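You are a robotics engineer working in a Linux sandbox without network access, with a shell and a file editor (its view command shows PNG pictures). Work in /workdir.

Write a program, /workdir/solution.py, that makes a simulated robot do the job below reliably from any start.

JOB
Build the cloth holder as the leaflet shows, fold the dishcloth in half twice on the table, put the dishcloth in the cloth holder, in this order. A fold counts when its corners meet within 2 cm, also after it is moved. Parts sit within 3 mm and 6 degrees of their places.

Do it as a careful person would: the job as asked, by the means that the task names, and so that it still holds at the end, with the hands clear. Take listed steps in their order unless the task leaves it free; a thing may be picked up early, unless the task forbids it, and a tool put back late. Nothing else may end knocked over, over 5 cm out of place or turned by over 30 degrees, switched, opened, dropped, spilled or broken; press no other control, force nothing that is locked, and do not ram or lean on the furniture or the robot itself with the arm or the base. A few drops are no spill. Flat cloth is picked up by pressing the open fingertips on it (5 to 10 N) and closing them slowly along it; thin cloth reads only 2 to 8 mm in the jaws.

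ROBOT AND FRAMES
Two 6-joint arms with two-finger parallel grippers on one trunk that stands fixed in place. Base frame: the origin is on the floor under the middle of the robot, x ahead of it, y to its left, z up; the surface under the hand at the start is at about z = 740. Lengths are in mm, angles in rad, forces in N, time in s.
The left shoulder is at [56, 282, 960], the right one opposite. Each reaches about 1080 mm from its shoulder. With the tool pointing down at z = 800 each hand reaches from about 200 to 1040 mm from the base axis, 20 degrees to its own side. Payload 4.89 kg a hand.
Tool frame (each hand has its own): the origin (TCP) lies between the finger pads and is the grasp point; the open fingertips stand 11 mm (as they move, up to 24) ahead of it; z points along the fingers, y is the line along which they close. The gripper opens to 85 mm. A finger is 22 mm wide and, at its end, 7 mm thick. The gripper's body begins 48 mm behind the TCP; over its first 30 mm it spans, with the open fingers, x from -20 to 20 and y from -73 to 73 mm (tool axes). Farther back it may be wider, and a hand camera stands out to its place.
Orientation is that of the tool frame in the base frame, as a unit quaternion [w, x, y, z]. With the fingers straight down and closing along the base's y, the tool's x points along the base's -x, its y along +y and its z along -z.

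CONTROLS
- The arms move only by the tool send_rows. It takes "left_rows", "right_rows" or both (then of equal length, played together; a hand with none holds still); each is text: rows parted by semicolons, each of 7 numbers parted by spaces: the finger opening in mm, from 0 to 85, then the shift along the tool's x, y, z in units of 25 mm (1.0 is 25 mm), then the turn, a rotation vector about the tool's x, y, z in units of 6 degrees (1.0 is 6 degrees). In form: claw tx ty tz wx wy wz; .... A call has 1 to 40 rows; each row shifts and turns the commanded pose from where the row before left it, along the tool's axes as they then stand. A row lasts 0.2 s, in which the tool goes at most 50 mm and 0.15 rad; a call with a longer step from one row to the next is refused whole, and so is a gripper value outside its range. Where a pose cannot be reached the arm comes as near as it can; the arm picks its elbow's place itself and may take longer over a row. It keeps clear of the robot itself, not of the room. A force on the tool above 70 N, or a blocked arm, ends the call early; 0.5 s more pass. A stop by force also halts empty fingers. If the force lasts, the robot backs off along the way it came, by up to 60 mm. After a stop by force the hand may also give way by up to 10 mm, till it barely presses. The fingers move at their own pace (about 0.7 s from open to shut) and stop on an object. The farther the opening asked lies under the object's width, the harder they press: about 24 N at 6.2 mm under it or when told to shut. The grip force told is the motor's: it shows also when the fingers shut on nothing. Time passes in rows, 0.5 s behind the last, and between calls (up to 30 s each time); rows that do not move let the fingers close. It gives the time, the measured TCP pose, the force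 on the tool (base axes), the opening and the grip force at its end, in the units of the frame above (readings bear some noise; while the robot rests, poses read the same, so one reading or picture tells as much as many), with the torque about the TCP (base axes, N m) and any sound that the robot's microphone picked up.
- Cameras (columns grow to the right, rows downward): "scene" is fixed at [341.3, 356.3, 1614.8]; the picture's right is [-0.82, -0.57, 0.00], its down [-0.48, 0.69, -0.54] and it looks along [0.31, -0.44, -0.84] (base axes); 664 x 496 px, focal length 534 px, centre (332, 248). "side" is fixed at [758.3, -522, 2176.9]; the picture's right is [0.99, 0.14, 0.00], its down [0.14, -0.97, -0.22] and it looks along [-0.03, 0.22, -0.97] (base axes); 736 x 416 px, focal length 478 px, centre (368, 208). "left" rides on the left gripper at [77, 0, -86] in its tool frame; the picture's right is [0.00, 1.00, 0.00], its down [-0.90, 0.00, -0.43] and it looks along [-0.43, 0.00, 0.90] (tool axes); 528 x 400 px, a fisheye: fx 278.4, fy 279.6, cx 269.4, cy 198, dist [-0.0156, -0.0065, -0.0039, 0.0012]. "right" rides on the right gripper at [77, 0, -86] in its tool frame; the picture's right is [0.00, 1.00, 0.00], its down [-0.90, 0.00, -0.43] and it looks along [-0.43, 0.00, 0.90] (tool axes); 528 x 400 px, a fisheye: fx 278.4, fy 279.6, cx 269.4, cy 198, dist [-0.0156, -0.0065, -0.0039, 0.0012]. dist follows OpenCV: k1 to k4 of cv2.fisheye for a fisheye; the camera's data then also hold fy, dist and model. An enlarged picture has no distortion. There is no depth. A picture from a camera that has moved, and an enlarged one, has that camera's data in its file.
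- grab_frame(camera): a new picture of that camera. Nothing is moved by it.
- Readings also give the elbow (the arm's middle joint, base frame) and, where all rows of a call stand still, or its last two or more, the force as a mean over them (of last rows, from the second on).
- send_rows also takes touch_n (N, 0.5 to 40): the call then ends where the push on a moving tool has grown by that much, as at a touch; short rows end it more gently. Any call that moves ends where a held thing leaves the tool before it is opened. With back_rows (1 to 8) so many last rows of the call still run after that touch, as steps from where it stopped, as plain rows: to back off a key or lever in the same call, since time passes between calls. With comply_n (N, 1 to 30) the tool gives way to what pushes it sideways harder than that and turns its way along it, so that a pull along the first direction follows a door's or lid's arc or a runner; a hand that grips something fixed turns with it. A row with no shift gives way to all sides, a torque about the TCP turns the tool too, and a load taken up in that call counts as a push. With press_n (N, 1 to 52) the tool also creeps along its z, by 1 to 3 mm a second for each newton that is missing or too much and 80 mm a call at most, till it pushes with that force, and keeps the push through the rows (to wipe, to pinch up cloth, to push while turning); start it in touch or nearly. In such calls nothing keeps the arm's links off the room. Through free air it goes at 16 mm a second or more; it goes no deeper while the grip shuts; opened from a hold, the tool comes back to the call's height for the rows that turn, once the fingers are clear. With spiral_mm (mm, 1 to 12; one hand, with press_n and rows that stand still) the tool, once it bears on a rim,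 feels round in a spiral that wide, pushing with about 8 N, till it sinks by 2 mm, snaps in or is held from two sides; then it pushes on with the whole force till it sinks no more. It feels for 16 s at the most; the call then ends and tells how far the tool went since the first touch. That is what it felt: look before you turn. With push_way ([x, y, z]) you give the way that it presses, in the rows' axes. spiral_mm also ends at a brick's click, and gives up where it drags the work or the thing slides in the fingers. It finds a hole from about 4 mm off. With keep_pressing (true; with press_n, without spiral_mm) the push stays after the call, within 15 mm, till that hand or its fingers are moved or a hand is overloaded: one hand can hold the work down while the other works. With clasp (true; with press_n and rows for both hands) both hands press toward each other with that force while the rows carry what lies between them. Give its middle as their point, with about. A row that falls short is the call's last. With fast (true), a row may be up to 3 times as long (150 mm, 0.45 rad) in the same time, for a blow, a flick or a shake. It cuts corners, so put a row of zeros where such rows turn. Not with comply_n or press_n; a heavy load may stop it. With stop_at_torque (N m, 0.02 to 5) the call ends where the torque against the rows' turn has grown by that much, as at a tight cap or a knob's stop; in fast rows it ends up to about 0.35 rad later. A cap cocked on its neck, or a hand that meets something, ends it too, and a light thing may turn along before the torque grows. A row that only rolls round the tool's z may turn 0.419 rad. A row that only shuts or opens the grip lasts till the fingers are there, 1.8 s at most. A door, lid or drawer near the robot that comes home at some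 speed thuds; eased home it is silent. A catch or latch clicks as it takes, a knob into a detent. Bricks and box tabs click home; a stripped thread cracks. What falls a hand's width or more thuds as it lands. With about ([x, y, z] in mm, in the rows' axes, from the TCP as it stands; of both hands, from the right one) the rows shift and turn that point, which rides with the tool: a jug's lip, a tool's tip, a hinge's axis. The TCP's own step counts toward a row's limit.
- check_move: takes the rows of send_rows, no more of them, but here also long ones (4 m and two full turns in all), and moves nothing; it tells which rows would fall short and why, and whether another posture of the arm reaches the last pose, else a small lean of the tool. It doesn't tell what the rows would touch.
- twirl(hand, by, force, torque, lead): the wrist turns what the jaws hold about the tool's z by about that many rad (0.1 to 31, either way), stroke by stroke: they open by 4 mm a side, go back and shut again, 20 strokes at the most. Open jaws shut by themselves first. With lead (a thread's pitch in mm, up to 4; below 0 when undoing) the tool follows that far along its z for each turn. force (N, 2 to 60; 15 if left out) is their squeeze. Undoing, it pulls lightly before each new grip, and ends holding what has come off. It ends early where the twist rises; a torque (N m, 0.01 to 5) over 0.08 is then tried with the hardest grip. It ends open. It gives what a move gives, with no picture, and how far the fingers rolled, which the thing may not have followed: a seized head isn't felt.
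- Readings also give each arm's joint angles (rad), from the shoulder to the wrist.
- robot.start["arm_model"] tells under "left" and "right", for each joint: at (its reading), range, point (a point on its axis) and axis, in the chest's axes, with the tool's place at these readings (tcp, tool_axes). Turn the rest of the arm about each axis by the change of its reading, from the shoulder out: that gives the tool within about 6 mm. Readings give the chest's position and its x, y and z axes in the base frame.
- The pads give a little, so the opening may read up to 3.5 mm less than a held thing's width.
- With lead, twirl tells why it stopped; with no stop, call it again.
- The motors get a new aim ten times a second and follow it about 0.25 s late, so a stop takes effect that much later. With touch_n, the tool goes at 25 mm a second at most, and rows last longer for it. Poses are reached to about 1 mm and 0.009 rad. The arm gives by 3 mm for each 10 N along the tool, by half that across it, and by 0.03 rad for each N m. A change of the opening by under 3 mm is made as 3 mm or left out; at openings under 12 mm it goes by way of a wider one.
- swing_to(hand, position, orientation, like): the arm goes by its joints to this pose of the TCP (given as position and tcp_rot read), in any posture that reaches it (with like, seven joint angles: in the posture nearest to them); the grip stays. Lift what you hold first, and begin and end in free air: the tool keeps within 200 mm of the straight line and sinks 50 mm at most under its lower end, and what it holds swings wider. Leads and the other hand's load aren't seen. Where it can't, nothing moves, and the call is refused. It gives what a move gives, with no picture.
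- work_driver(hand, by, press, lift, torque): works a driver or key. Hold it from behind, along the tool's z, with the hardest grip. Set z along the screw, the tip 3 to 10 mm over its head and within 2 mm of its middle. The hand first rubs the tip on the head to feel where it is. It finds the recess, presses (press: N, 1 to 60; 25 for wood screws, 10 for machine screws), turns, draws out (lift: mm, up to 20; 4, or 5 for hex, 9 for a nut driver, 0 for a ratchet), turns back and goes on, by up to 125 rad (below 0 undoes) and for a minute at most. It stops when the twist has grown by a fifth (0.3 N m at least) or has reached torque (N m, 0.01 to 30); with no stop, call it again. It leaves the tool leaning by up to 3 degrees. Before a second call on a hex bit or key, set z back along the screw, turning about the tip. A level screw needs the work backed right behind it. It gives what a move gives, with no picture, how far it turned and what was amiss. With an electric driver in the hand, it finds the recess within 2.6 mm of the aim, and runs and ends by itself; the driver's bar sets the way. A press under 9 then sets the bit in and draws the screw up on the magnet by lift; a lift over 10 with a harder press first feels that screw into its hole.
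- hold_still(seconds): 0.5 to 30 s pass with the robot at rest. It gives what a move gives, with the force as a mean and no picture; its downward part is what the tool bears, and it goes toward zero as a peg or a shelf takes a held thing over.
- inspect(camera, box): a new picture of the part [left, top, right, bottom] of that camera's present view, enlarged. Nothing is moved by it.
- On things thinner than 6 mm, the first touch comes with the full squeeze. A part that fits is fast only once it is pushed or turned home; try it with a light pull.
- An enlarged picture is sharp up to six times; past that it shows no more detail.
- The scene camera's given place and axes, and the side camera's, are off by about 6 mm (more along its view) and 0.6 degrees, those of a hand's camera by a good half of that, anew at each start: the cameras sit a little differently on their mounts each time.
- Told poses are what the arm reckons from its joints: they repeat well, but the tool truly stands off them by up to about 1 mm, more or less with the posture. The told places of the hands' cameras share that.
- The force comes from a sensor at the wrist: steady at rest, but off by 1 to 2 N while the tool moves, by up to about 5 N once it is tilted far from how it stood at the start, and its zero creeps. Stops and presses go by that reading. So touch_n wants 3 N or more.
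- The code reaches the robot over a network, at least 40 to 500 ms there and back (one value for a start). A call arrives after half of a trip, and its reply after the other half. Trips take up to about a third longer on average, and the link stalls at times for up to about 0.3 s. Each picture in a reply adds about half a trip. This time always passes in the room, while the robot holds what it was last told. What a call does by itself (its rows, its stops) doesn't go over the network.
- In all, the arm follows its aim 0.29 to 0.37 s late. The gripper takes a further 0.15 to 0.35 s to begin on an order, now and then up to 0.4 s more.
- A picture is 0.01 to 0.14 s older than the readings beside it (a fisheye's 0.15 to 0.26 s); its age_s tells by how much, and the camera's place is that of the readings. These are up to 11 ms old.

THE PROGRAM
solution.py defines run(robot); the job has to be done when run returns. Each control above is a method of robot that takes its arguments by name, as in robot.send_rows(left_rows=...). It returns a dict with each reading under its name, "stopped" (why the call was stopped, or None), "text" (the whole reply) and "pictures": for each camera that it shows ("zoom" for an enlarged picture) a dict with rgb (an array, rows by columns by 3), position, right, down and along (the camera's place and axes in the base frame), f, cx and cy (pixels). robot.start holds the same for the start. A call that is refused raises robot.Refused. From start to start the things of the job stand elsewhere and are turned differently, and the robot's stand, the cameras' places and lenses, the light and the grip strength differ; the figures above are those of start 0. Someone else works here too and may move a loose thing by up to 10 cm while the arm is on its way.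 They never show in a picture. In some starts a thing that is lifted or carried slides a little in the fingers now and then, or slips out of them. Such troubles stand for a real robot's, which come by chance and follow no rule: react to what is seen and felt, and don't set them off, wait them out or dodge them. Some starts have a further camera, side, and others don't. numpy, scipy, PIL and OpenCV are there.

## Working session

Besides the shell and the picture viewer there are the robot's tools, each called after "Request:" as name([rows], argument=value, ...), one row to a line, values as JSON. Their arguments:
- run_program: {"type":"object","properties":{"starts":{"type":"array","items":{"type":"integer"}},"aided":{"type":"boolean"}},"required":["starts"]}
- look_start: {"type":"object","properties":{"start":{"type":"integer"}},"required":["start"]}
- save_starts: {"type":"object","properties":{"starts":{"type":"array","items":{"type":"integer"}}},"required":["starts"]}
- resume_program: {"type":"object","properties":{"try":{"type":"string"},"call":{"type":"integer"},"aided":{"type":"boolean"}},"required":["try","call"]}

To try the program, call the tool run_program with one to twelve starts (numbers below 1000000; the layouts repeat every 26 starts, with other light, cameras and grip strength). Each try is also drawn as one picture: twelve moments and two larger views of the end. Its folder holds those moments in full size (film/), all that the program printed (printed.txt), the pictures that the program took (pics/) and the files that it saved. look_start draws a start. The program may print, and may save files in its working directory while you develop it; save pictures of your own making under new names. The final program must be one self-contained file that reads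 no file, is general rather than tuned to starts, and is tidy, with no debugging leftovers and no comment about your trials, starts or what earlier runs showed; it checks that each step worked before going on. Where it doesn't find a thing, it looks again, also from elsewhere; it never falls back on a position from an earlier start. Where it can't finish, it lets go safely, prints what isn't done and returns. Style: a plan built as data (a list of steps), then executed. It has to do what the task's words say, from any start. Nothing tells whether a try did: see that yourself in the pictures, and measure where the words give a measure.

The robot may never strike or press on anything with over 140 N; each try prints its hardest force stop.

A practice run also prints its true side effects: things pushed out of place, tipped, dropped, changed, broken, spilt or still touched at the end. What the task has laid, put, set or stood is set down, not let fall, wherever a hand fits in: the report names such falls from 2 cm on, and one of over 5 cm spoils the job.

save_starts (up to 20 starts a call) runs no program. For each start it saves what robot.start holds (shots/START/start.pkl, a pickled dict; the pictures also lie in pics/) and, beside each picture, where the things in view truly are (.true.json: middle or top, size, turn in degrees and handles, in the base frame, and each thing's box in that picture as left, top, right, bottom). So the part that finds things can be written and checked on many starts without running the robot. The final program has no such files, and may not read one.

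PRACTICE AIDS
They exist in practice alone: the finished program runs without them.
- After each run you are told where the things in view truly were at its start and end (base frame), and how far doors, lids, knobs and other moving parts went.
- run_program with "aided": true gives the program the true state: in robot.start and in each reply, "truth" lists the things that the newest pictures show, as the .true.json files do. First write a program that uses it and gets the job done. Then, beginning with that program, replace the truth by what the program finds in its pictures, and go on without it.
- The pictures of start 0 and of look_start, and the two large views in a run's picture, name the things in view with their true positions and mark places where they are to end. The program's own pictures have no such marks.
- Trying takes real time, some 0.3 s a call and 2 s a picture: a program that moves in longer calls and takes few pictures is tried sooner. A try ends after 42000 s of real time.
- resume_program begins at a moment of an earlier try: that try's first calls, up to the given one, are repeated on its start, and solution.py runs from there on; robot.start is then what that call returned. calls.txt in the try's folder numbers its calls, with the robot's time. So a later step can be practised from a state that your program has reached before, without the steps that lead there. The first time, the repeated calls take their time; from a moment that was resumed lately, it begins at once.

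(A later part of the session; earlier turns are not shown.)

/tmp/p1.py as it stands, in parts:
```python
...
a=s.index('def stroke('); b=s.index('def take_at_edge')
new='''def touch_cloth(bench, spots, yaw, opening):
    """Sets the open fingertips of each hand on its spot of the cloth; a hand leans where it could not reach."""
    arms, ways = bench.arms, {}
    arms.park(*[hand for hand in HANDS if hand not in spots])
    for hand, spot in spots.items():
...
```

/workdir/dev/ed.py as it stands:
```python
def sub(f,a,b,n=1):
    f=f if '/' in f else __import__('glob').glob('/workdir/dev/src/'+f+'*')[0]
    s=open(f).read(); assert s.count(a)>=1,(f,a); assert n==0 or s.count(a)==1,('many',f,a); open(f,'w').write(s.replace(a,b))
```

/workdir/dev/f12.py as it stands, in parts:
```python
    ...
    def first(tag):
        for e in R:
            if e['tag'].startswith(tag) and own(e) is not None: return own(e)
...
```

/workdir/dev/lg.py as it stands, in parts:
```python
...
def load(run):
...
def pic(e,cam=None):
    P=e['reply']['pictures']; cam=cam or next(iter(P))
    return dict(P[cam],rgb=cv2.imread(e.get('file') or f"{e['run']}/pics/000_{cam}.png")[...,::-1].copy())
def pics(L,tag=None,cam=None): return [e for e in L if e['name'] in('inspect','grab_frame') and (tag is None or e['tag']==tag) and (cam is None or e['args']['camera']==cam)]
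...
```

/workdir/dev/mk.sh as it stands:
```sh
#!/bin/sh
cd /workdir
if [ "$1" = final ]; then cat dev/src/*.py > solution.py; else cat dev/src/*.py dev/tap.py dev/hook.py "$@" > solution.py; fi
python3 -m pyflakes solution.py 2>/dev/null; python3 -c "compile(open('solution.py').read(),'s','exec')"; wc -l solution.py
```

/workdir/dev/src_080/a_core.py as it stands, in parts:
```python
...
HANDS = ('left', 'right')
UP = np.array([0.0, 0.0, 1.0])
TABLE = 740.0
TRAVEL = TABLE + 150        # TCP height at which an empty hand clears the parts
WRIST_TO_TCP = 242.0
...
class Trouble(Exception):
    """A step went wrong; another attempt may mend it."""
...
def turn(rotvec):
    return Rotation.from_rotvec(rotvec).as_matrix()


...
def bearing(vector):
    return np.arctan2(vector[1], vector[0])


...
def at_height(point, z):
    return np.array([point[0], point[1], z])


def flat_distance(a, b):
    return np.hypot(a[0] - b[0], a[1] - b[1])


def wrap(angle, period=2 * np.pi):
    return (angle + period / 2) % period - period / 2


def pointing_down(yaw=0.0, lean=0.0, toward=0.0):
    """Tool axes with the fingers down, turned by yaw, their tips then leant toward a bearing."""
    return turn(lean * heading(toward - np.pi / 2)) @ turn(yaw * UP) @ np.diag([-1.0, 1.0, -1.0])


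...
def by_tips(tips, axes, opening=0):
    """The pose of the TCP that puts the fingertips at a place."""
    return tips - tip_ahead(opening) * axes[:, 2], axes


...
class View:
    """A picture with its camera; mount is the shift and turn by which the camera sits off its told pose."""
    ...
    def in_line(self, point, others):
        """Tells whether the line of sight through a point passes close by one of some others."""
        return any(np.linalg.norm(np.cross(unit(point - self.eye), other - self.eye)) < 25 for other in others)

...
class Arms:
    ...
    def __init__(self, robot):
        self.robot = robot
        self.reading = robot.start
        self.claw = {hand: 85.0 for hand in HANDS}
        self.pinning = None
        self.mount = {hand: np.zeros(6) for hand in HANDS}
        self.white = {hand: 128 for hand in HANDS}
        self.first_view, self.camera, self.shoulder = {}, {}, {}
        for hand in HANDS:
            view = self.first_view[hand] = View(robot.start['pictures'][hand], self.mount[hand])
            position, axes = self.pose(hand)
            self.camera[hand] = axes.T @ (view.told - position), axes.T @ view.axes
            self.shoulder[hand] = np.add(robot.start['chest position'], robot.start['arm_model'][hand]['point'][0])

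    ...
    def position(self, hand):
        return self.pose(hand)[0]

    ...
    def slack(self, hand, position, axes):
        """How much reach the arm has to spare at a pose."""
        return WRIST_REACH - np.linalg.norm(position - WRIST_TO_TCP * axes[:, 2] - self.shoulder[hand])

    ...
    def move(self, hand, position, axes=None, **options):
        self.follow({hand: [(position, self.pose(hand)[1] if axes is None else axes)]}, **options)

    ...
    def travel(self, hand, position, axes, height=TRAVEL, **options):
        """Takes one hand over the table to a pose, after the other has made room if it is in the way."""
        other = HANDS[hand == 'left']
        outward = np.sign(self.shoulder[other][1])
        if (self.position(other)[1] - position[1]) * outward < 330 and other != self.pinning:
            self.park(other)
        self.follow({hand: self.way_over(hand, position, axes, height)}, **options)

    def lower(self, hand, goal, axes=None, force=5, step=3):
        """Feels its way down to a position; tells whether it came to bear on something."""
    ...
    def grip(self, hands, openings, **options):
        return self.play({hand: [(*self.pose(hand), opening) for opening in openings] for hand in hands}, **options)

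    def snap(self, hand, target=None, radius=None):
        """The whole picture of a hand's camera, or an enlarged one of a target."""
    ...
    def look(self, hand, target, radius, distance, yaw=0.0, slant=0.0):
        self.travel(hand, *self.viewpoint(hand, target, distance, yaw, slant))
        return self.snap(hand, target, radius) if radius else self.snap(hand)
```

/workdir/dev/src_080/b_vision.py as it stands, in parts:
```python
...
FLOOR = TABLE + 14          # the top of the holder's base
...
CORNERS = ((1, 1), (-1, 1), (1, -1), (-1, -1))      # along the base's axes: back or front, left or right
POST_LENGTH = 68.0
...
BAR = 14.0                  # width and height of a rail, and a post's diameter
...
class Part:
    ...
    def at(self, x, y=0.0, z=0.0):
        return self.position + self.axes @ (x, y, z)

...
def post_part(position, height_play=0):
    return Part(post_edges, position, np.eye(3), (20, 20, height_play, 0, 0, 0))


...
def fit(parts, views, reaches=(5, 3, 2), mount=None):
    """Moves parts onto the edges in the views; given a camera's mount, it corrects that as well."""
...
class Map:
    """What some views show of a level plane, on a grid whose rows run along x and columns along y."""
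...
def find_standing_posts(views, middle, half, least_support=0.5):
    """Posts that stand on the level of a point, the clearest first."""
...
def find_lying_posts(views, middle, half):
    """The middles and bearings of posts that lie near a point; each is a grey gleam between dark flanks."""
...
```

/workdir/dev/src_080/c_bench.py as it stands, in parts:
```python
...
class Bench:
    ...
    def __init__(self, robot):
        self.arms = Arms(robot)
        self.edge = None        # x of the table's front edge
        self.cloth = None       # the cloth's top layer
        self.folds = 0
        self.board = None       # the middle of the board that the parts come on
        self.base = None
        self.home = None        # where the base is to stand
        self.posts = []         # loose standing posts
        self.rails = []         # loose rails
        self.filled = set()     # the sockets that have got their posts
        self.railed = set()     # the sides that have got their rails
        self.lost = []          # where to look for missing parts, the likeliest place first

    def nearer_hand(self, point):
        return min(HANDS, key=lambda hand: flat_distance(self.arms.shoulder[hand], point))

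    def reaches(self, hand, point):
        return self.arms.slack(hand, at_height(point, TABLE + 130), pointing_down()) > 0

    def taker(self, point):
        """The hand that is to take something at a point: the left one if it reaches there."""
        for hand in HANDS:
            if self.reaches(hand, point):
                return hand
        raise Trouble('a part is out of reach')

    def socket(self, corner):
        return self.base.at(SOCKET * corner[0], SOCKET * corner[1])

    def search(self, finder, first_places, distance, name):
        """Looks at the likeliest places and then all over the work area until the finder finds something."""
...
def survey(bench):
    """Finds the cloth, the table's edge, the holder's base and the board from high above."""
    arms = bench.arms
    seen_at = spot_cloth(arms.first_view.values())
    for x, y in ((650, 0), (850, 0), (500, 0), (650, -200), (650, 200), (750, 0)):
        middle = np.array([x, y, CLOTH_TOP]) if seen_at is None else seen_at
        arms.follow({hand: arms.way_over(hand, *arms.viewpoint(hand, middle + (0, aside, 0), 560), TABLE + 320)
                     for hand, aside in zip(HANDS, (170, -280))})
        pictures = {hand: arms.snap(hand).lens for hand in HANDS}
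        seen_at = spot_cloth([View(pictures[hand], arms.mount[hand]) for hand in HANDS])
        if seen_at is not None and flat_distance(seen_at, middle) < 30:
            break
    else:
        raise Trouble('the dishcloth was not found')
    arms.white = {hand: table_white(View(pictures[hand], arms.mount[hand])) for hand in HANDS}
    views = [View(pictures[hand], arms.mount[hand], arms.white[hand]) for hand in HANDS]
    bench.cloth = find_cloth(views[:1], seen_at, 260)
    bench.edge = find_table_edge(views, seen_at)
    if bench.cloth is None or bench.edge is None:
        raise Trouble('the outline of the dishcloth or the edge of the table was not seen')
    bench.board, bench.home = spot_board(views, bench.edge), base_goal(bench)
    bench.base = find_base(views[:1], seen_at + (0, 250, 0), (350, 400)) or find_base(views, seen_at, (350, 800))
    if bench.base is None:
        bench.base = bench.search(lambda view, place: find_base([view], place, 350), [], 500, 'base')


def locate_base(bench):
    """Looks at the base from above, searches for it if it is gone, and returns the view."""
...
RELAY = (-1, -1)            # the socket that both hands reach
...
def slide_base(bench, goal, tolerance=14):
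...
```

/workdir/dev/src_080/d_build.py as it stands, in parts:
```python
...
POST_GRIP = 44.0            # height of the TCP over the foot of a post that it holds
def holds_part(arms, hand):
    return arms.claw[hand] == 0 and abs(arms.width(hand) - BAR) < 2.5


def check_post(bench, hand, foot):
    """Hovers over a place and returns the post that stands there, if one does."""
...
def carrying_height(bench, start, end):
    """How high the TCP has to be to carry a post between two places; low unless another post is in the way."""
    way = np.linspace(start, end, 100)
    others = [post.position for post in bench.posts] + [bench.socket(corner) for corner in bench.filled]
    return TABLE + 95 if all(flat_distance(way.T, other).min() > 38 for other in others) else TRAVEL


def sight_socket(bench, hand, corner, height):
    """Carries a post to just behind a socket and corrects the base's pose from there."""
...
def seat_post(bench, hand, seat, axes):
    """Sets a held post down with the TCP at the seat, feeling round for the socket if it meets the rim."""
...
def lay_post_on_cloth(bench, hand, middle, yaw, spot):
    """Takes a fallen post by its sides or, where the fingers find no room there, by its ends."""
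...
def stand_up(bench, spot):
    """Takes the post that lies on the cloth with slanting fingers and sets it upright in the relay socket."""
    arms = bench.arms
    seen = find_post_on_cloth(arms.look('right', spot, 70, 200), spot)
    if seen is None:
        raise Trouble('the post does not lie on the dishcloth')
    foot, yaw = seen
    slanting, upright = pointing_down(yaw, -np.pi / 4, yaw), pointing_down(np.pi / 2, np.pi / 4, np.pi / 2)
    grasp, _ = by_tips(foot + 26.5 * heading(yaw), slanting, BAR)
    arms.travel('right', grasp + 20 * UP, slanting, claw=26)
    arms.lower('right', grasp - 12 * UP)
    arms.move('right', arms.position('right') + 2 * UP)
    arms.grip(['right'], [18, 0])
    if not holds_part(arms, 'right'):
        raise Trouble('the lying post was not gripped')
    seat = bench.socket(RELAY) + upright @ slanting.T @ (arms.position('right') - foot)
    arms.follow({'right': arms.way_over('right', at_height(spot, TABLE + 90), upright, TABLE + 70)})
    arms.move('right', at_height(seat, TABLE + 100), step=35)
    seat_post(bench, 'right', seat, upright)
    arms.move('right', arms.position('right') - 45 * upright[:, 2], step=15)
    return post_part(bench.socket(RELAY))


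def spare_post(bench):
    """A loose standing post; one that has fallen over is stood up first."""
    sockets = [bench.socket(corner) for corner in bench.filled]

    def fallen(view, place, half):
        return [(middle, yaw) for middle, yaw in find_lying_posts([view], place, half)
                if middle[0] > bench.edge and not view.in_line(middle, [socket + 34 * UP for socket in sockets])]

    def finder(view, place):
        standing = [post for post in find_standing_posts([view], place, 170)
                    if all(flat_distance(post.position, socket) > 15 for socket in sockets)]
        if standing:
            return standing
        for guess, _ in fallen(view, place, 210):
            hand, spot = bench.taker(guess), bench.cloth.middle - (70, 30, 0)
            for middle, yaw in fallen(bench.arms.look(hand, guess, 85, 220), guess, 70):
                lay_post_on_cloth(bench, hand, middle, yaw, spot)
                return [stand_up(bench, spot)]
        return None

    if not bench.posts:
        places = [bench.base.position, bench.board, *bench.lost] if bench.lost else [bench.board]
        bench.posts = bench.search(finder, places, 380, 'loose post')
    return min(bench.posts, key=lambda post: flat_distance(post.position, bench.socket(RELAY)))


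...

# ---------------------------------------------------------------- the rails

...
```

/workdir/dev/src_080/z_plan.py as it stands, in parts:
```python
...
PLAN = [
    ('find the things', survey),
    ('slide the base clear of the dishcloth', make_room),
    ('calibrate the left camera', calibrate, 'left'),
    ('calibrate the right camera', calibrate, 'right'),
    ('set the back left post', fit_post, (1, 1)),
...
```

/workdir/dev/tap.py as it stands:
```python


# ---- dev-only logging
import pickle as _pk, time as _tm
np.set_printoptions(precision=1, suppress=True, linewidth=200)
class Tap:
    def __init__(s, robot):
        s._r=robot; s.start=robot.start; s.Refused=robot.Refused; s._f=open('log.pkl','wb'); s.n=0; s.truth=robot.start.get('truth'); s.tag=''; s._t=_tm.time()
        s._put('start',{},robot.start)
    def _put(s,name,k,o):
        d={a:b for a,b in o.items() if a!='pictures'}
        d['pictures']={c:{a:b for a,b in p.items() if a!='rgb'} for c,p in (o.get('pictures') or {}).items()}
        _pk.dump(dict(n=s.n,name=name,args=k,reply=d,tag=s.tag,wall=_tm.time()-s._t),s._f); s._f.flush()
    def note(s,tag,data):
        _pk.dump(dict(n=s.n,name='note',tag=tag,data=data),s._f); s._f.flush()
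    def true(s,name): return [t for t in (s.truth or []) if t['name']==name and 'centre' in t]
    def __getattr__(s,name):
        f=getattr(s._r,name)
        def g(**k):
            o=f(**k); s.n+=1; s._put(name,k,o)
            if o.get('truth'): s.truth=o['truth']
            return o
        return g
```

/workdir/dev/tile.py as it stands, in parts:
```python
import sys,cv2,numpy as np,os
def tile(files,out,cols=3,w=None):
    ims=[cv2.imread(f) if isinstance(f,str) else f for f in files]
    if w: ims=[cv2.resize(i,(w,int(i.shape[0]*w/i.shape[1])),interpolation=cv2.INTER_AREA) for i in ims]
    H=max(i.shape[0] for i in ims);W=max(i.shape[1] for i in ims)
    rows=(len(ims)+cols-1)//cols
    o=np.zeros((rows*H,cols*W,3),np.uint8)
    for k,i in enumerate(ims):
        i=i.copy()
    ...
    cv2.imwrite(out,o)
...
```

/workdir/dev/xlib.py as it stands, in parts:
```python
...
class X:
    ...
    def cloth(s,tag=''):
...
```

```bash
cd /workdir/dev && cat > fallen.py <<'E'

def prep(bench):
    bench.filled={(1,1),(-1,1)}; bench.lost=[bench.base.position]; bench.home=bench.base
PLAN[:]=[PLAN[0],PLAN[2],PLAN[3],('prep',prep),('set post',fit_post,(1,-1))]
ATTEMPTS=1
E
./mk.sh dev/fallen.py
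```

```text
1599 solution.py
```

Request:
resume_program(try="081_start1171", call=213, aided=true)

```text
start 1171: the program crashed; ended at 461 s after 0 calls; force stops 0; side effects: none; picture: runs/082_start1171/film.png
truly, at the start (base frame, mm): cloth holder middle [753.0, 256.0, 754.0], turned -85.0 degrees; corner post middle [588.0, -252.0, 784.0], turned -92.0 degrees; corner post middle [648.0, -254.0, 784.0], turned -92.0 degrees; corner post middle [708.0, -256.0, 784.0], turned -92.0 degrees; corner post middle [768.0, -258.0, 784.0], turned -92.0 degrees; holder rail middle [672.0, -425.0, 757.0], turned -92.0 degrees; holder rail middle [674.0, -370.0, 757.0], turned -92.0 degrees; holder rail middle [676.0, -315.0, 757.0], turned -92.0 degrees; dishcloth middle [706.0, -31.0, 743.0], its own corners [[551.0, 127.0, 743.0], [548.0, -175.0, 745.0], [852.0, -183.0, 743.0], [854.0, 119.0, 743.0]], 100% lying open; table top [895.0, -40.0, 740.0], turned 90.0 degrees; cloth holder top [753.0, 256.0, 754.0], turned -85.0 degrees; rail board middle [675.0, -340.0, 750.0], turned -92.0 degrees
truly, at the end (base frame, mm): cloth holder middle [728.0, 292.0, 754.0], turned -90.0 degrees; corner post middle [831.0, 397.0, 788.0], turned -91.0 degrees; corner post middle [820.0, 192.0, 785.0], turned -48.0 degrees; corner post middle [623.0, 396.0, 788.0], turned -90.0 degrees; corner post middle [887.0, 180.0, 747.0], turned -90.0 degrees; holder rail middle [672.0, -425.0, 757.0], turned -92.0 degrees; holder rail middle [674.0, -370.0, 757.0], turned -92.0 degrees; holder rail middle [676.0, -315.0, 757.0], turned -92.0 degrees; dishcloth middle [706.0, -30.0, 743.0], its own corners [[553.0, 127.0, 743.0], [548.0, -172.0, 745.0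], [852.0, -182.0, 743.0], [852.0, 120.0, 743.0]], 100% lying open; table top [895.0, -40.0, 740.0], turned 90.0 degrees; cloth holder top [728.0, 292.0, 754.0], turned -90.0 degrees; cloth holder leaflet middle [1005.0, -75.0, 873.0], turned -90.0 degrees
Traceback (most recent call last):
  File "solution.py", line 1589, in run
    _T=Tap(robot); _run(_T); _T.tag='end'; _T.hold_still(seconds=0.5); print('wall',round(_tm.time()-_T._t))
                   ~~~~^^^^
  File "solution.py", line 1542, in run
    bench = Bench(robot)
  File "solution.py", line 713, in __init__
    self.arms = Arms(robot)
                ~~~~^^^^^^^
  File "solution.py", line 131, in __init__
    view = self.first_view[hand] = View(robot.start['pictures'][hand], self.mount[hand])
                                        ~~~~~~~~~~~~~~~~~~~~~~~^^^^^^
KeyError: 'left'
```

```bash
cd /workdir/dev && cut -c1-200 shim.py | head -20; ./mk.sh dev/shim.py dev/fallen.py
```

```text
_S=_pk.loads(b'\x80\x04\x95gq\x00\x00\x00\x00\x00\x00}\x94(\x8c\x04edge\x94\x8c\x16numpy._core.multiarray\x94\x8c\x06scalar\x94\x93\x94\x8c\x05numpy\x94\x8c\x05dtype\x94\x93\x94\x8c\x02f8\x94\x89\x88\
PLAN[:]=PLAN[[p[0].startswith('fold the dishcloth') for p in PLAN].index(True):]
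_Bench=Bench
def Bench(robot):
    for p in _START['pictures'].values(): p['rgb']=np.zeros((400,528,3))
    robot.start=_START; b=_Bench(robot); a=b.arms; a.reading=robot.hold_still(seconds=0.5)
    b.edge,b.board,b.filled,b.railed=_S['edge'],_S['board'],_S['filled'],_S['railed']
    b.base=base_part(*_S['base']); b.cloth=Sheet(_S['cloth'],0); b.cloth.open_side=_S.get('open',0); a.mount,a.white,a.claw=_S['mount'],_S['white'],_S['claw']
    b.home=base_goal(b)
    vars(b).update(_S['extra'])
    if _S.get('home'): b.home=base_part(*_S['home'])
    return b
1612 solution.py
```

```bash
cd /workdir/dev && python - <<'E'
import pickle,glob
s=pickle.load(open(sorted(glob.glob('/workdir/shots/*/start.pkl'))[0],'rb'))
am={h:{'point':[list(map(float,s['arm_model'][h]['point'][0]))]} for h in('left','right')}
print(am)
open('resume.py','w').write('''
_Bench0=Bench
def Bench(robot):
    r=dict(robot.hold_still(seconds=0.5)); r['arm_model']=%r
    r['pictures']={h:robot.grab_frame(camera=h)['pictures'][h] for h in HANDS}
    r.setdefault('chest position',[0,0,960.])
    robot.start=r
    return _Bench0(robot)
'''%am)
E
./mk.sh dev/resume.py dev/fallen.py
```

```text
{'left': {'point': [[60.0, 420.0, 0.0]]}, 'right': {'point': [[60.0, -420.0, 0.0]]}}
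1607 solution.py
```

Request:
resume_program(try="081_start1171", call=213, aided=true)

```text
start 1171: the program ran to its end; ended at 621 s after 87 calls; force stops 0; side effects: none; picture: runs/083_start1171/film.png
truly, at the start (base frame, mm): cloth holder middle [753.0, 256.0, 754.0], turned -85.0 degrees; corner post middle [588.0, -252.0, 784.0], turned -92.0 degrees; corner post middle [648.0, -254.0, 784.0], turned -92.0 degrees; corner post middle [708.0, -256.0, 784.0], turned -92.0 degrees; corner post middle [768.0, -258.0, 784.0], turned -92.0 degrees; holder rail middle [672.0, -425.0, 757.0], turned -92.0 degrees; holder rail middle [674.0, -370.0, 757.0], turned -92.0 degrees; holder rail middle [676.0, -315.0, 757.0], turned -92.0 degrees; dishcloth middle [706.0, -31.0, 743.0], its own corners [[551.0, 127.0, 743.0], [548.0, -175.0, 745.0], [852.0, -183.0, 743.0], [854.0, 119.0, 743.0]], 100% lying open; table top [895.0, -40.0, 740.0], turned 90.0 degrees; cloth holder top [753.0, 256.0, 754.0], turned -85.0 degrees; rail board middle [675.0, -340.0, 750.0], turned -92.0 degrees
truly, at the end (base frame, mm): cloth holder middle [728.0, 292.0, 754.0], turned -90.0 degrees; corner post middle [831.0, 397.0, 788.0], turned -91.0 degrees; corner post middle [820.0, 192.0, 785.0], turned -48.0 degrees; corner post middle [623.0, 396.0, 788.0], turned -90.0 degrees; corner post middle [938.0, 226.0, 747.0], turned -47.0 degrees; holder rail middle [672.0, -425.0, 757.0], turned -92.0 degrees; holder rail middle [674.0, -370.0, 757.0], turned -92.0 degrees; holder rail middle [676.0, -315.0, 757.0], turned -92.0 degrees; dishcloth middle [706.0, -30.0, 743.0], its own corners [[553.0, 127.0, 743.0], [548.0, -172.0, 745.0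], [852.0, -182.0, 743.0], [852.0, 120.0, 743.0]], 100% lying open; table top [895.0, -40.0, 740.0], turned 90.0 degrees; cloth holder top [728.0, 292.0, 754.0], turned -90.0 degrees; cloth holder leaflet middle [1005.0, -75.0, 873.0], turned -90.0 degrees
set post: the fallen post was not gripped
Not done: set post
wall 124
```

```bash
cd /workdir/dev && python lg.py 083_start1171 48 87 1 | cut -c1-260
```

```text
48 set post send 548.0 r[ 800.7  -39.6 1044.9] w85.2 F[-1.1  0.2 -1.1] | 
49 set post insp None  | 
50 set post send 553.9 r[ 432.  -695.4  960.6] w85.2 F[-2.1  0.3 -1.4] | 
51 set post send 556.6 l[ 826.8  225.3 1041.7] w85.2 F[-0.8  0.4  1.1] | 
52 set post insp None  | 
53 set post send 559.6 l[916.  187.8 893.1] w85.2 F[-0.6  0.3  0.7] | 
54 set post insp None  | 
55 set post send 562.5 l[887.  180.3 805.5] w24.0 F[-0.4  0.3  1. ] | post[938, 226, 747] y-47.0 t90 
56 set post send 566.5 l[886.9 180.6 763.8] w24.0 F[-0.4  0.9  2.2] | {'stopped': "stopped in row 17 (left hand): the force on the tool changed by as much as was asked; the commanded pose now lies on the row's line, as far along as the tool got"}
57 set post send 567.7 l[886.8 180.6 763.8] w24.0 F[-0.1  0.7  1.8] | {'stopped': "stopped in row 3 (left hand): the force on the tool changed by as much as was asked; the commanded pose now lies on the row's line, as far along as the tool got"}
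58 set post send 568.9 l[886.8 180.6 763.8] w24.0 F[-0.3  0.7  1.9] | {'stopped': "stopped in row 3 (left hand): the force on the tool changed by as much as was asked; the commanded pose now lies on the row's line, as far along as the tool got"}
59 set post send 569.8 l[887.1 180.7 765.9] w24.0 F[-0.5  0.5  1.2] | 
60 set post send 571.3 l[887.1 180.7 766. ] w0.0 F[-0.7  0.6  1. ] | 
61 set post send 573.1 l[887.1 180.7 766. ] w24.0 F[-0.8  0.6  1.1] | 
62 set post send 575.2 l[901.8 180.2 804.9] w24.0 F[-0.4  0.5  1. ] | 
63 set post send 578.9 l[901.6 180.4 763.8] w24.0 F[-0.8  0.7  1.8] | {'stopped': "stopped in row 16 (left hand): the force on the tool changed by as much as was asked; the commanded pose now lies on the row's line, as far along as the tool got"}
64 set post send 580.1 l[901.5 180.4 763.8] w24.0 F[-0.8  1.   2. ] | {'stopped': "stopped in row 3 (left hand): the force on the tool changed by as much as was asked; the commanded pose now lies on the row's line, as far along as the tool got"}
65 set post send 581.4 l[901.4 180.4 763.8] w24.0 F[-0.7  1.1  2.1] | {'stopped': "stopped in row 3 (left hand): the force on the tool changed by as much as was asked; the commanded pose now lies on the row's line, as far along as the tool got"}
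66 set post send 582.3 l[901.5 180.2 765.4] w24.0 F[-0.4  0.7  0.8] | 
67 set post send 584.0 l[901.5 180.2 765.4] w0.0 F[-0.4  0.5  0.9] | 
68 set post send 585.4 l[901.5 180.2 765.4] w24.0 F[-0.5  0.5  0.9] | 
69 set post send 587.5 l[870.7 181.4 805. ] w24.0 F[-0.4  0.7  1. ] | 
70 set post send 591.5 l[870.5 181.4 763.7] w24.0 F[-0.3  0.9  2.2] | {'stopped': "stopped in row 17 (left hand): the force on the tool changed by as much as was asked; the commanded pose now lies on the row's line, as far along as the tool got"}
71 set post send 592.7 l[870.5 181.4 763.7] w24.0 F[-0.2  0.7  2.1] | {'stopped': "stopped in row 3 (left hand): the force on the tool changed by as much as was asked; the commanded pose now lies on the row's line, as far along as the tool got"}
72 set post send 593.8 l[870.5 181.4 763.7] w24.0 F[-0.1  0.7  1.7] | {'stopped': "stopped in row 3 (left hand): the force on the tool changed by as much as was asked; the commanded pose now lies on the row's line, as far along as the tool got"}
73 set post send 594.7 l[870.6 181.3 765.7] w24.0 F[-0.4  0.3  0.9] | 
74 set post send 596.3 l[870.7 181.6 765.6] w0.0 F[-0.2  0.3  1.1] | 
75 set post send 597.8 l[870.7 181.6 765.6] w24.0 F[-0.5  0.5  1. ] | 
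76 set post send 602.1 l[887.3 189.5 805.3] w78.0 F[-0.6  1.1  0.7] | 
77 set post send 604.9 l[887.5 189.6 781.1] w78.5 F[-0.8  0.7  2.4] | {'stopped': "stopped in row 11 (left hand): the force on the tool changed by as much as was asked; the commanded pose now lies on the row's line, as far along as the tool got"}
78 set post send 605.9 l[887.2 189.7 783. ] w78.0 F[-0.4  0.8  0.6] | 
79 set post send 607.6 l[887.1 189.6 783. ] w61.2 F[-0.4  0.9  0.7] | 
80 set post send 608.9 l[887.1 189.6 783.1] w78.0 F[-0.5  0.9  0.7] | 
81 set post send 611.1 l[885.9 173.  804.8] w78.0 F[-0.6  1.1  0.7] | 
82 set post send 613.9 l[886.2 172.7 781.1] w78.5 F[0.1 0.9 2.6] | {'stopped': "stopped in row 11 (left hand): the force on the tool changed by as much as was asked; the commanded pose now lies on the row's line, as far along as the tool got"}
83 set post send 614.8 l[886.3 172.9 782.3] w78.0 F[0.  1.  0.8] | 
84 set post send 616.4 l[886.2 172.9 782.4] w61.2 F[-0.5  0.9  0.8] | 
85 set post send 617.7 l[886.2 172.9 782.4] w78.0 F[-0.4  1.   0.8] | 
86 set post send 619.6 l[886.2 172.6 889.9] w78.0 F[-0.6  0.4  0.5] | 
87 end hold 620.8  | 
```

```bash
cd /workdir/dev && python - <<'E'
from ed import sub
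sub('c_','''        for hand in HANDS:
            if self.reaches(hand, point):
                return hand
        raise Trouble('a part is out of reach')
''','''        return 'left' if self.reaches('left', point) else self.nearer_hand(point)
''')
sub('d_','''    arms = bench.arms
    for along, aside in ((0, 0), (16, 0), (-16, 0), (0, 8), (0, -8)):
        twist, wide, narrow = (np.pi / 2, POST_LENGTH + 10, POST_LENGTH - 7) if aside else (0, BAR + 10, 0)
        over = at_height(middle + turn(yaw * UP) @ (along, aside, 0), TABLE + 65)
        hand_yaw = wrap(yaw + twist, np.pi)
        arms.travel(hand, over, pointing_down(hand_yaw), claw=wide)
        arms.lower(hand, at_height(over, TABLE + 5))
''','''    arms = bench.arms
    lean = np.clip(-(arms.slack(hand, at_height(middle, TRAVEL), pointing_down()) + 10) / WRIST_TO_TCP, 0, 0.5)
    for along, aside in ((0, 0), (16, 0), (-16, 0), (0, 8), (0, -8)):
        twist, wide, narrow = (np.pi / 2, POST_LENGTH + 10, POST_LENGTH - 7) if aside else (0, BAR + 10, 0)
        over = at_height(middle + turn(yaw * UP) @ (along, aside, 0), TABLE + 45)
        hand_yaw = wrap(yaw + twist, np.pi)
        axes = pointing_down(hand_yaw, lean, bearing(middle - arms.shoulder[hand]))
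        arms.travel(hand, *by_tips(over, axes, wide), claw=wide)
        arms.lower(hand, at_height(arms.position(hand), TABLE + 5))
''')
sub('d_','''    if not bench.posts:
        places =''','''    if bench.lost and not bench.posts:
        unfilled = [bench.socket(corner) for corner in CORNERS if corner not in bench.filled]
        bench.posts = [post for post in (check_post(bench, 'left', socket) for socket in unfilled) if post]
    if not bench.posts:
        places =''')
sub('d_','''"""A loose standing post; one that has fallen over is stood up first."""''','''"""A loose standing post; one that has fallen over is stood up first, and one may have fallen into a socket."""''')
E
cat > empty.py <<'E'

def empties(bench):
    locate_base(bench); out=[]
    for c in CORNERS:
        foot=bench.socket(c); p=check_post(bench,'left',foot)
        view=bench.arms.snap('left',foot+40*UP,45)
        q=find_standing_posts([view],foot,12,0.05); s=0
        if q:
            post=post_part(at_height(q[0].position,FLOOR)); fit([post],[view],(2.5,1.5,1.2)); s=post.support
        out.append('%s %.2f/%.2f'%(p and round(p.support,2),q[0].support if q else 0,s))
    print(out)
PLAN[3:]=[('empties',empties)]
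E
./mk.sh dev/resume.py dev/fallen.py
```

```text
1609 solution.py
```

Request:
resume_program(try="081_start1171", call=255, aided=true)

```text
start 1171: the program ran to its end; ended at 539 s after 5 calls; force stops 0; side effects: none; picture: runs/084_start1171/film.png
truly, at the start (base frame, mm): cloth holder middle [753.0, 256.0, 754.0], turned -85.0 degrees; corner post middle [588.0, -252.0, 784.0], turned -92.0 degrees; corner post middle [648.0, -254.0, 784.0], turned -92.0 degrees; corner post middle [708.0, -256.0, 784.0], turned -92.0 degrees; corner post middle [768.0, -258.0, 784.0], turned -92.0 degrees; holder rail middle [672.0, -425.0, 757.0], turned -92.0 degrees; holder rail middle [674.0, -370.0, 757.0], turned -92.0 degrees; holder rail middle [676.0, -315.0, 757.0], turned -92.0 degrees; dishcloth middle [706.0, -31.0, 743.0], its own corners [[551.0, 127.0, 743.0], [548.0, -175.0, 745.0], [852.0, -183.0, 743.0], [854.0, 119.0, 743.0]], 100% lying open; table top [895.0, -40.0, 740.0], turned 90.0 degrees; cloth holder top [753.0, 256.0, 754.0], turned -85.0 degrees; rail board middle [675.0, -340.0, 750.0], turned -92.0 degrees
truly, at the end (base frame, mm): cloth holder middle [728.0, 292.0, 754.0], turned -90.0 degrees; corner post middle [831.0, 397.0, 788.0], turned -91.0 degrees; corner post middle [820.0, 192.0, 785.0], turned -48.0 degrees; corner post middle [623.0, 396.0, 788.0], turned -90.0 degrees; corner post middle [938.0, 226.0, 747.0], turned -47.0 degrees; holder rail middle [672.0, -425.0, 757.0], turned -92.0 degrees; holder rail middle [674.0, -370.0, 757.0], turned -92.0 degrees; holder rail middle [676.0, -315.0, 757.0], turned -92.0 degrees; dishcloth middle [706.0, -30.0, 743.0], its own corners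 [[553.0, 127.0, 743.0], [548.0, -172.0, 745.0], [852.0, -182.0, 743.0], [852.0, 120.0, 743.0]], 100% lying open; table top [895.0, -40.0, 740.0], turned 90.0 degrees; cloth holder top [728.0, 292.0, 754.0], turned -90.0 degrees; rail board middle [675.0, -340.0, 750.0], turned -92.0 degrees; cloth holder leaflet middle [1005.0, -75.0, 873.0], turned -90.0 degrees
find the things: a hand did not reach its place
Not done: find the things; calibrate the left camera; calibrate the right camera; prep; set post
wall 4
```

```bash
cd /workdir/dev && sed -i "s/PLAN\[:\]=\[PLAN\[0\]/PLAN[:]=[PLAN[-1],PLAN[0]/" fallen.py && cat fallen.py && ./mk.sh dev/resume.py dev/fallen.py
```

```text
def prep(bench):
    bench.filled={(1,1),(-1,1)}; bench.lost=[bench.base.position]; bench.home=bench.base
PLAN[:]=[PLAN[-1],PLAN[0],PLAN[2],PLAN[3],('prep',prep),('set post',fit_post,(1,-1))]
ATTEMPTS=1
1609 solution.py
```

Request:
resume_program(try="081_start1171", call=255, aided=true)

```text
start 1171: the program ran to its end; ended at 651 s after 59 calls; force stops 0; side effects: none; picture: runs/085_start1171/film.png
truly, at the start (base frame, mm): cloth holder middle [753.0, 256.0, 754.0], turned -85.0 degrees; corner post middle [588.0, -252.0, 784.0], turned -92.0 degrees; corner post middle [648.0, -254.0, 784.0], turned -92.0 degrees; corner post middle [708.0, -256.0, 784.0], turned -92.0 degrees; corner post middle [768.0, -258.0, 784.0], turned -92.0 degrees; holder rail middle [672.0, -425.0, 757.0], turned -92.0 degrees; holder rail middle [674.0, -370.0, 757.0], turned -92.0 degrees; holder rail middle [676.0, -315.0, 757.0], turned -92.0 degrees; dishcloth middle [706.0, -31.0, 743.0], its own corners [[551.0, 127.0, 743.0], [548.0, -175.0, 745.0], [852.0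, -183.0, 743.0], [854.0, 119.0, 743.0]], 100% lying open; table top [895.0, -40.0, 740.0], turned 90.0 degrees; cloth holder top [753.0, 256.0, 754.0], turned -85.0 degrees; rail board middle [675.0, -340.0, 750.0], turned -92.0 degrees
truly, at the end (base frame, mm): cloth holder middle [728.0, 292.0, 754.0], turned -90.0 degrees; corner post middle [831.0, 397.0, 788.0], turned -91.0 degrees; corner post middle [820.0, 192.0, 785.0], turned -48.0 degrees; corner post middle [623.0, 396.0, 788.0], turned -90.0 degrees; corner post middle [938.0, 226.0, 747.0], turned -47.0 degrees; holder rail middle [672.0, -425.0, 757.0], turned -92.0 degrees; holder rail middle [674.0, -370.0, 757.0], turned -92.0 degrees; holder rail middle [676.0, -315.0, 757.0], turned -92.0 degrees; dishcloth middle [706.0, -30.0, 743.0], its own corners [[553.0, 127.0, 743.0], [548.0, -172.0, 745.0], [852.0, -182.0, 743.0], [852.0, 120.0, 743.0]], 100% lying open; table top [895.0, -40.0, 740.0], turned 90.0 degrees; cloth holder top [728.0, 292.0, 754.0], turned -90.0 degrees; red t-shirt middle [795.0, 666.0, 742.0], its own corners (two of the hem, then the upper outer ends) [[628.0, 435.0, 742.0], [961.0, 435.0, 742.0], [1047.0, 781.0, 743.0], [543.0, 781.0, 743.0]], the middle of its top edge [795.0, 869.0, 742.0], 100% lying open; rail board middle [675.0, -340.0, 750.0], turned -92.0 degrees
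set post: no loose post was found
Not done: set post
wall 103
```

```bash
cd /workdir/dev && python - <<'E'
from lg import *
from tile import tile
L=load('085_start1171'); P=pics(L,'set post')
print([e['n'] for e in P])
tile([e['file'] for e in P],'/tmp/a.png',6,240)
E
```

```text
[25, 27, 29, 31, 33, 35, 37, 40, 43, 45, 47, 49, 51, 54, 56, 58]
```

View /tmp/a.png

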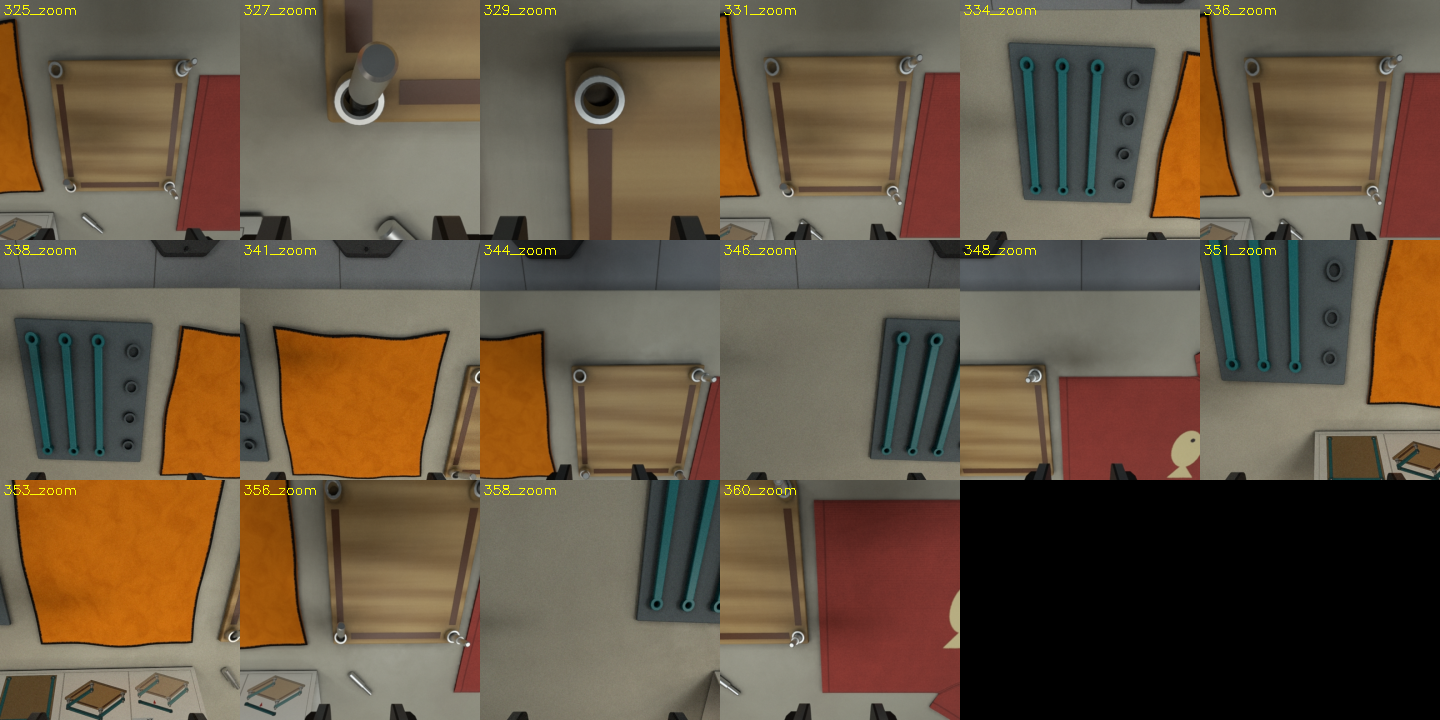

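```bash
cd /workdir/dev && cat xlib.py | head -30; cat > t20.py <<'E'
from lg import *
import pickle
exec(''.join(open(f).read() for f in sorted(glob.glob('/workdir/dev/src/*.py'))))
def state(L,tag=None):
    S=[pickle.loads(e['data']) for e in L if e['name']=='note' and e['tag']=='state']; return S[-1]
def view(e,S):
    h=e['args']['camera']; return View(pic(e),S['mount'][h],S['white'][h])
if __name__=='__main__':
    L=load('085_start1171'); S=state(L); print(S['edge'])
    for e in pics(L,'set post'):
        v=view(e,S)
        _p=peaks
        def peaks(scores,least,spacing,count):
            c=_p(scores,0.3,spacing,count); print(e['n'],[round(float(scores[k]),2) for k in c],end=' '); return c
        print([m for m,a in find_lying_posts([v],np.array([880,220,0]),150)], Map([v],np.array([938,226,754.]),60,1.5).seen.mean())
        peaks=_p
E
python t20.py
```

```text
import numpy as np, cv2, time, pickle
from scipy.spatial.transform import Rotation as Rot
np.set_printoptions(precision=1, suppress=True, linewidth=200)
DOWN=np.diag([-1.,1.,-1.])
def rz(a): return Rot.from_rotvec([0,0,a]).as_matrix()
def down(yaw=0., lean=0., toward=None):
    R=rz(yaw)@DOWN
    if lean:
        t=yaw if toward is None else toward
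        R=Rot.from_rotvec(lean*np.array([np.sin(t),-np.cos(t),0])).as_matrix()@R
    return R
class X:
    def __init__(s,robot):
        s.r=robot; s.s=robot.start
        if 'left_position' not in s.s: s.s=robot.hold_still(seconds=0.5)
        s.claw={h:(85 if s.s[h+'_width']>80 else (0 if s.s[h+'_finger_force']>5 else s.s[h+'_width'])) for h in('left','right')}
    def pose(s,h):
        q=s.s[h+'_tcp_rot']; return np.array(s.s[h+'_position']),Rot.from_quat([*q[1:],q[0]]).as_matrix()
    def text(s,h,poses):
        p,R=s.pose(h); out=[]
        for q,Q,c in poses:
            out.append(' '.join('%.5f'%v for v in [c,*(R.T@(q-p)/25),*(Rot.from_matrix(R.T@Q).as_rotvec()/np.radians(6))])); p,R=q,Q
        s.claw[h]=poses[-1][2]
        return ';'.join(out)
    def send(s,tr,**k):
        n=len(next(iter(tr.values())))
        for i in range(0,n,40):
            s.s=s.r.send_rows(**{h+'_rows':s.text(h,t[i:i+40]) for h,t in tr.items()},**k)
            if s.s['stopped']: break
        return s.s
496.2051720859479
25 [] [] 0.1125
27 [] [] 0.05359375
29 [] [] 0.0
31 [] [] 0.1
33 [] [] 0.0
35 [] [] 0.1125
37 [] [] 0.0
40 [] [] 0.0
43 [] [] 0.0
45 [] [] 0.0
47 [] [] 0.0
49 [] [] 0.0
51 [] [] 0.48296875
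54 [0.5] [array([920.5, 212.5, 754. ])] 0.675
56 [] [] 0.0
58 [] [] 0.33671875
```

```bash
cd /workdir/dev && python - <<'E'
from ed import sub
sub('c_','for x in (130, 300) for y','for x in (130, 280, 430) for y')
E
./mk.sh dev/resume.py dev/fallen.py
```

```text
1609 solution.py
```

Request:
resume_program(try="081_start1171", call=255, aided=true)

```text
start 1171: the program ran to its end; ended at 659 s after 65 calls; force stops 0; side effects: none; picture: runs/086_start1171/film.png
truly, at the start (base frame, mm): cloth holder middle [753.0, 256.0, 754.0], turned -85.0 degrees; corner post middle [588.0, -252.0, 784.0], turned -92.0 degrees; corner post middle [648.0, -254.0, 784.0], turned -92.0 degrees; corner post middle [708.0, -256.0, 784.0], turned -92.0 degrees; corner post middle [768.0, -258.0, 784.0], turned -92.0 degrees; holder rail middle [672.0, -425.0, 757.0], turned -92.0 degrees; holder rail middle [674.0, -370.0, 757.0], turned -92.0 degrees; holder rail middle [676.0, -315.0, 757.0], turned -92.0 degrees; dishcloth middle [706.0, -31.0, 743.0], its own corners [[551.0, 127.0, 743.0], [548.0, -175.0, 745.0], [852.0, -183.0, 743.0], [854.0, 119.0, 743.0]], 100% lying open; table top [895.0, -40.0, 740.0], turned 90.0 degrees; cloth holder top [753.0, 256.0, 754.0], turned -85.0 degrees; rail board middle [675.0, -340.0, 750.0], turned -92.0 degrees
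truly, at the end (base frame, mm): cloth holder middle [728.0, 292.0, 754.0], turned -90.0 degrees; corner post middle [831.0, 397.0, 788.0], turned -91.0 degrees; corner post middle [820.0, 192.0, 785.0], turned -48.0 degrees; corner post middle [623.0, 396.0, 788.0], turned -90.0 degrees; corner post middle [938.0, 226.0, 747.0], turned -47.0 degrees; holder rail middle [672.0, -425.0, 757.0], turned -92.0 degrees; holder rail middle [674.0, -370.0, 757.0], turned -92.0 degrees; holder rail middle [676.0, -315.0, 757.0], turned -92.0 degrees; dishcloth middle [706.0, -30.0, 743.0], its own corners [[553.0, 127.0, 743.0], [548.0, -172.0, 745.0], [852.0, -182.0, 743.0], [852.0, 120.0, 743.0]], 100% lying open; table top [895.0, -40.0, 740.0], turned 90.0 degrees; cloth holder top [728.0, 292.0, 754.0], turned -90.0 degrees; rail board middle [675.0, -340.0, 750.0], turned -92.0 degrees; red t-shirt middle [795.0, 666.0, 742.0], its own corners (two of the hem, then the upper outer ends) [[628.0, 435.0, 742.0], [961.0, 435.0, 742.0], [1047.0, 781.0, 743.0], [543.0, 781.0, 743.0]], the middle of its top edge [795.0, 869.0, 742.0], 100% lying open; cloth holder leaflet middle [1005.0, -75.0, 873.0], turned -90.0 degrees
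set post: the post is no longer where it was seen
Not done: set post
wall 106
```

```bash
cd /workdir/dev && python lg.py 086_start1171 56 65 1 | cut -c1-200; python - <<'E'
from lg import *
from tile import tile
L=load('086_start1171'); P=pics(L,'set post')[-5:]
print([e['n'] for e in P])
for e in L:
    if e['name']=='note' and e['tag']=='fit' and e['n']>56: print(e['n'],e['data']['by'],e['data']['pos'],round(e['data']['sup'],2))
tile([e['file'] for e in P],'/tmp/a.png',5,280)
E
```

```text
56 set post send 645.9 r[ 806.7 -524.1 1041.9] w85.2 F[-1.7  0.5 -0.5] | 
57 set post insp None  | 
58 set post send 649.2 l[ 808.3  474.2 1041. ] w40.5 F[-0.6  0.4  1.3] | 
59 set post insp None  | 
60 set post send 652.5 r[ 899.1 -285.3 1040.3] w85.2 F[-1.9  0.  -1.2] | 
61 set post insp None  | 
62 set post send 656.4 r[ 793.  -412.8  880. ] w40.5 F[-0.9  1.5 -0.9] | 
63 set post insp None  | 
64 set post send 657.5 r[ 792.9 -412.7  889.6] w40.5 F[-1.9  0.2  0.1] | 
65 end hold 658.6  | 
[55, 57, 59, 61, 63]
57 find_standing_posts [ 774.7 -384.5  741.6] 0.25
57 find_standing_posts [ 771.  -440.8  762. ] 0.48
59 find_standing_posts [834.1 395.  747.5] 0.9
59 find_standing_posts [636.6 403.8 763.6] 0.35
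59 find_standing_posts [806.5 414.5 768.7] 0.38
61 find_standing_posts [1000.8 -216.3  754.1] 0.33
61 find_standing_posts [1008.1 -238.2  749.2] 0.31
61 find_standing_posts [1005.7 -176.8  751.7] 0.44
61 find_standing_posts [ 781.  -413.1  755.1] 0.57
61 find_standing_posts [1008.2 -147.3  747. ] 0.27
61 find_standing_posts [ 835.6 -188.   760.9] 0.4
61 find_standing_posts [ 763.9 -316.8  743.8] 0.24
61 find_standing_posts [1016.5 -213.3  754.6] 0.4
```

View /tmp/a.png

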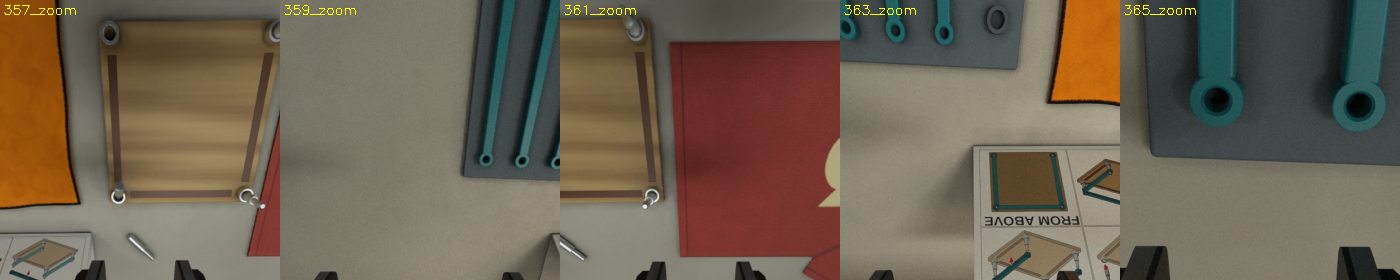

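```bash
cd /workdir/dev && python - <<'E'
from ed import sub
sub('c_','for x in (130, 280, 430) for y','for x in (130, 300) for y')
sub('c_','self.posts = []         # loose standing posts','self.posts = []         # where loose posts may stand')
s=open('src/d_build.py').read()
a=s.index('def spare_post(bench):'); b=s.index('# ---------------------------------------------------------------- the rails')
s=s[:a]+'''def confirmed_post(bench):
    """Looks closely where loose posts may stand, the nearest first; returns the hand over a post and the post."""
    bench.posts.sort(key=lambda foot: -flat_distance(foot, bench.socket(RELAY)))
    while bench.posts:
        foot = bench.posts.pop()
        if all(flat_distance(foot, bench.socket(corner)) > 15 for corner in bench.filled):
            hand = bench.taker(foot)
            post = check_post(bench, hand, foot)
            if post:
                return hand, post
            bench.lost.append(foot)
    return None


def spare_post(bench):
    """A loose standing post and the hand for it; a lost post may have fallen into a socket, or has to be stood up."""
    set_posts = [bench.socket(corner) + 34 * UP for corner in bench.filled]

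    def fallen(view, place, half):
        return [(middle, yaw) for middle, yaw in find_lying_posts([view], place, half)
                if middle[0] > bench.edge and not view.in_line(middle, set_posts)]

    def finder(view, place):
        bench.posts = [post.position for post in find_standing_posts([view], place, 170)]
        standing = confirmed_post(bench)
        if standing:
            return standing
        for guess, _ in fallen(view, place, 210):
            hand, spot = bench.taker(guess), bench.cloth.middle - (70, 30, 0)
            for middle, yaw in fallen(bench.arms.look(hand, guess, 85, 220), guess, 70):
                bench.lost.insert(0, middle)
                lay_post_on_cloth(bench, hand, middle, yaw, spot)
                stand_up(bench, spot)
                return 'left', post_in_socket(bench, RELAY)
        return None

    if bench.lost and not bench.posts:
        bench.posts = [bench.socket(corner) for corner in CORNERS]
    return confirmed_post(bench) or bench.search(
        finder, [bench.base.position, bench.board, *bench.lost] if bench.lost else [bench.board], 380, 'loose post')


def post_in_socket(bench, corner):
    post = check_post(bench, 'left', bench.socket(corner))
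    if post is None or flat_distance(post.position, bench.socket(corner)) > 6:
        bench.lost.insert(0, bench.socket(corner))
        raise Trouble('no post stands in the socket')
    return post


def move_post(bench, hand, post, corner):
    """Takes the post under a hand to a socket; returns it as the left hand then sees it."""
    arms, grasp = bench.arms, post.at(0, 0, POST_GRIP)
    arms.move(hand, grasp + 52 * UP, pointing_down())
    if arms.lower(hand, grasp, step=5):
        raise Trouble('something is in the way at the post')
    arms.grip([hand], [20, 0])
    if not holds_part(arms, hand):
        raise Trouble('the post was not gripped')
    hold = (arms.position(hand) - post.position) * (1, 0, 1)
    sight_socket(bench, hand, corner, carrying_height(bench, post.position, bench.socket(corner)))
    seat_post(bench, hand, bench.socket(corner) + hold, pointing_down())
    return post_in_socket(bench, corner)


def fit_post(bench, corner):
    """Brings a post into a socket, by way of the relay socket if no hand reaches both."""
    slide_base(bench, bench.home, 30)
    hand, post = spare_post(bench)
    if hand == 'right' and not bench.reaches(hand, bench.socket(corner)):
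        hand, post = 'left', move_post(bench, hand, post, RELAY)
    if flat_distance(post.position, bench.socket(corner)) > 6:
        move_post(bench, hand, post, corner)
    bench.filled.add(corner)


'''+s[b:]
open('src/d_build.py','w').write(s)
sub('d_','''    arms.move('right', arms.position('right') - 45 * upright[:, 2], step=15)
    return post_part(bench.socket(RELAY))
''','''    arms.move('right', arms.position('right') - 45 * upright[:, 2], step=15)
''')
sub('d_','others = [post.position for post in bench.posts] + [','others = bench.posts + [')
E
sed -i 's/ATTEMPTS=1/ATTEMPTS=3/' fallen.py; ./mk.sh dev/resume.py dev/fallen.py
```

```text
1619 solution.py
```

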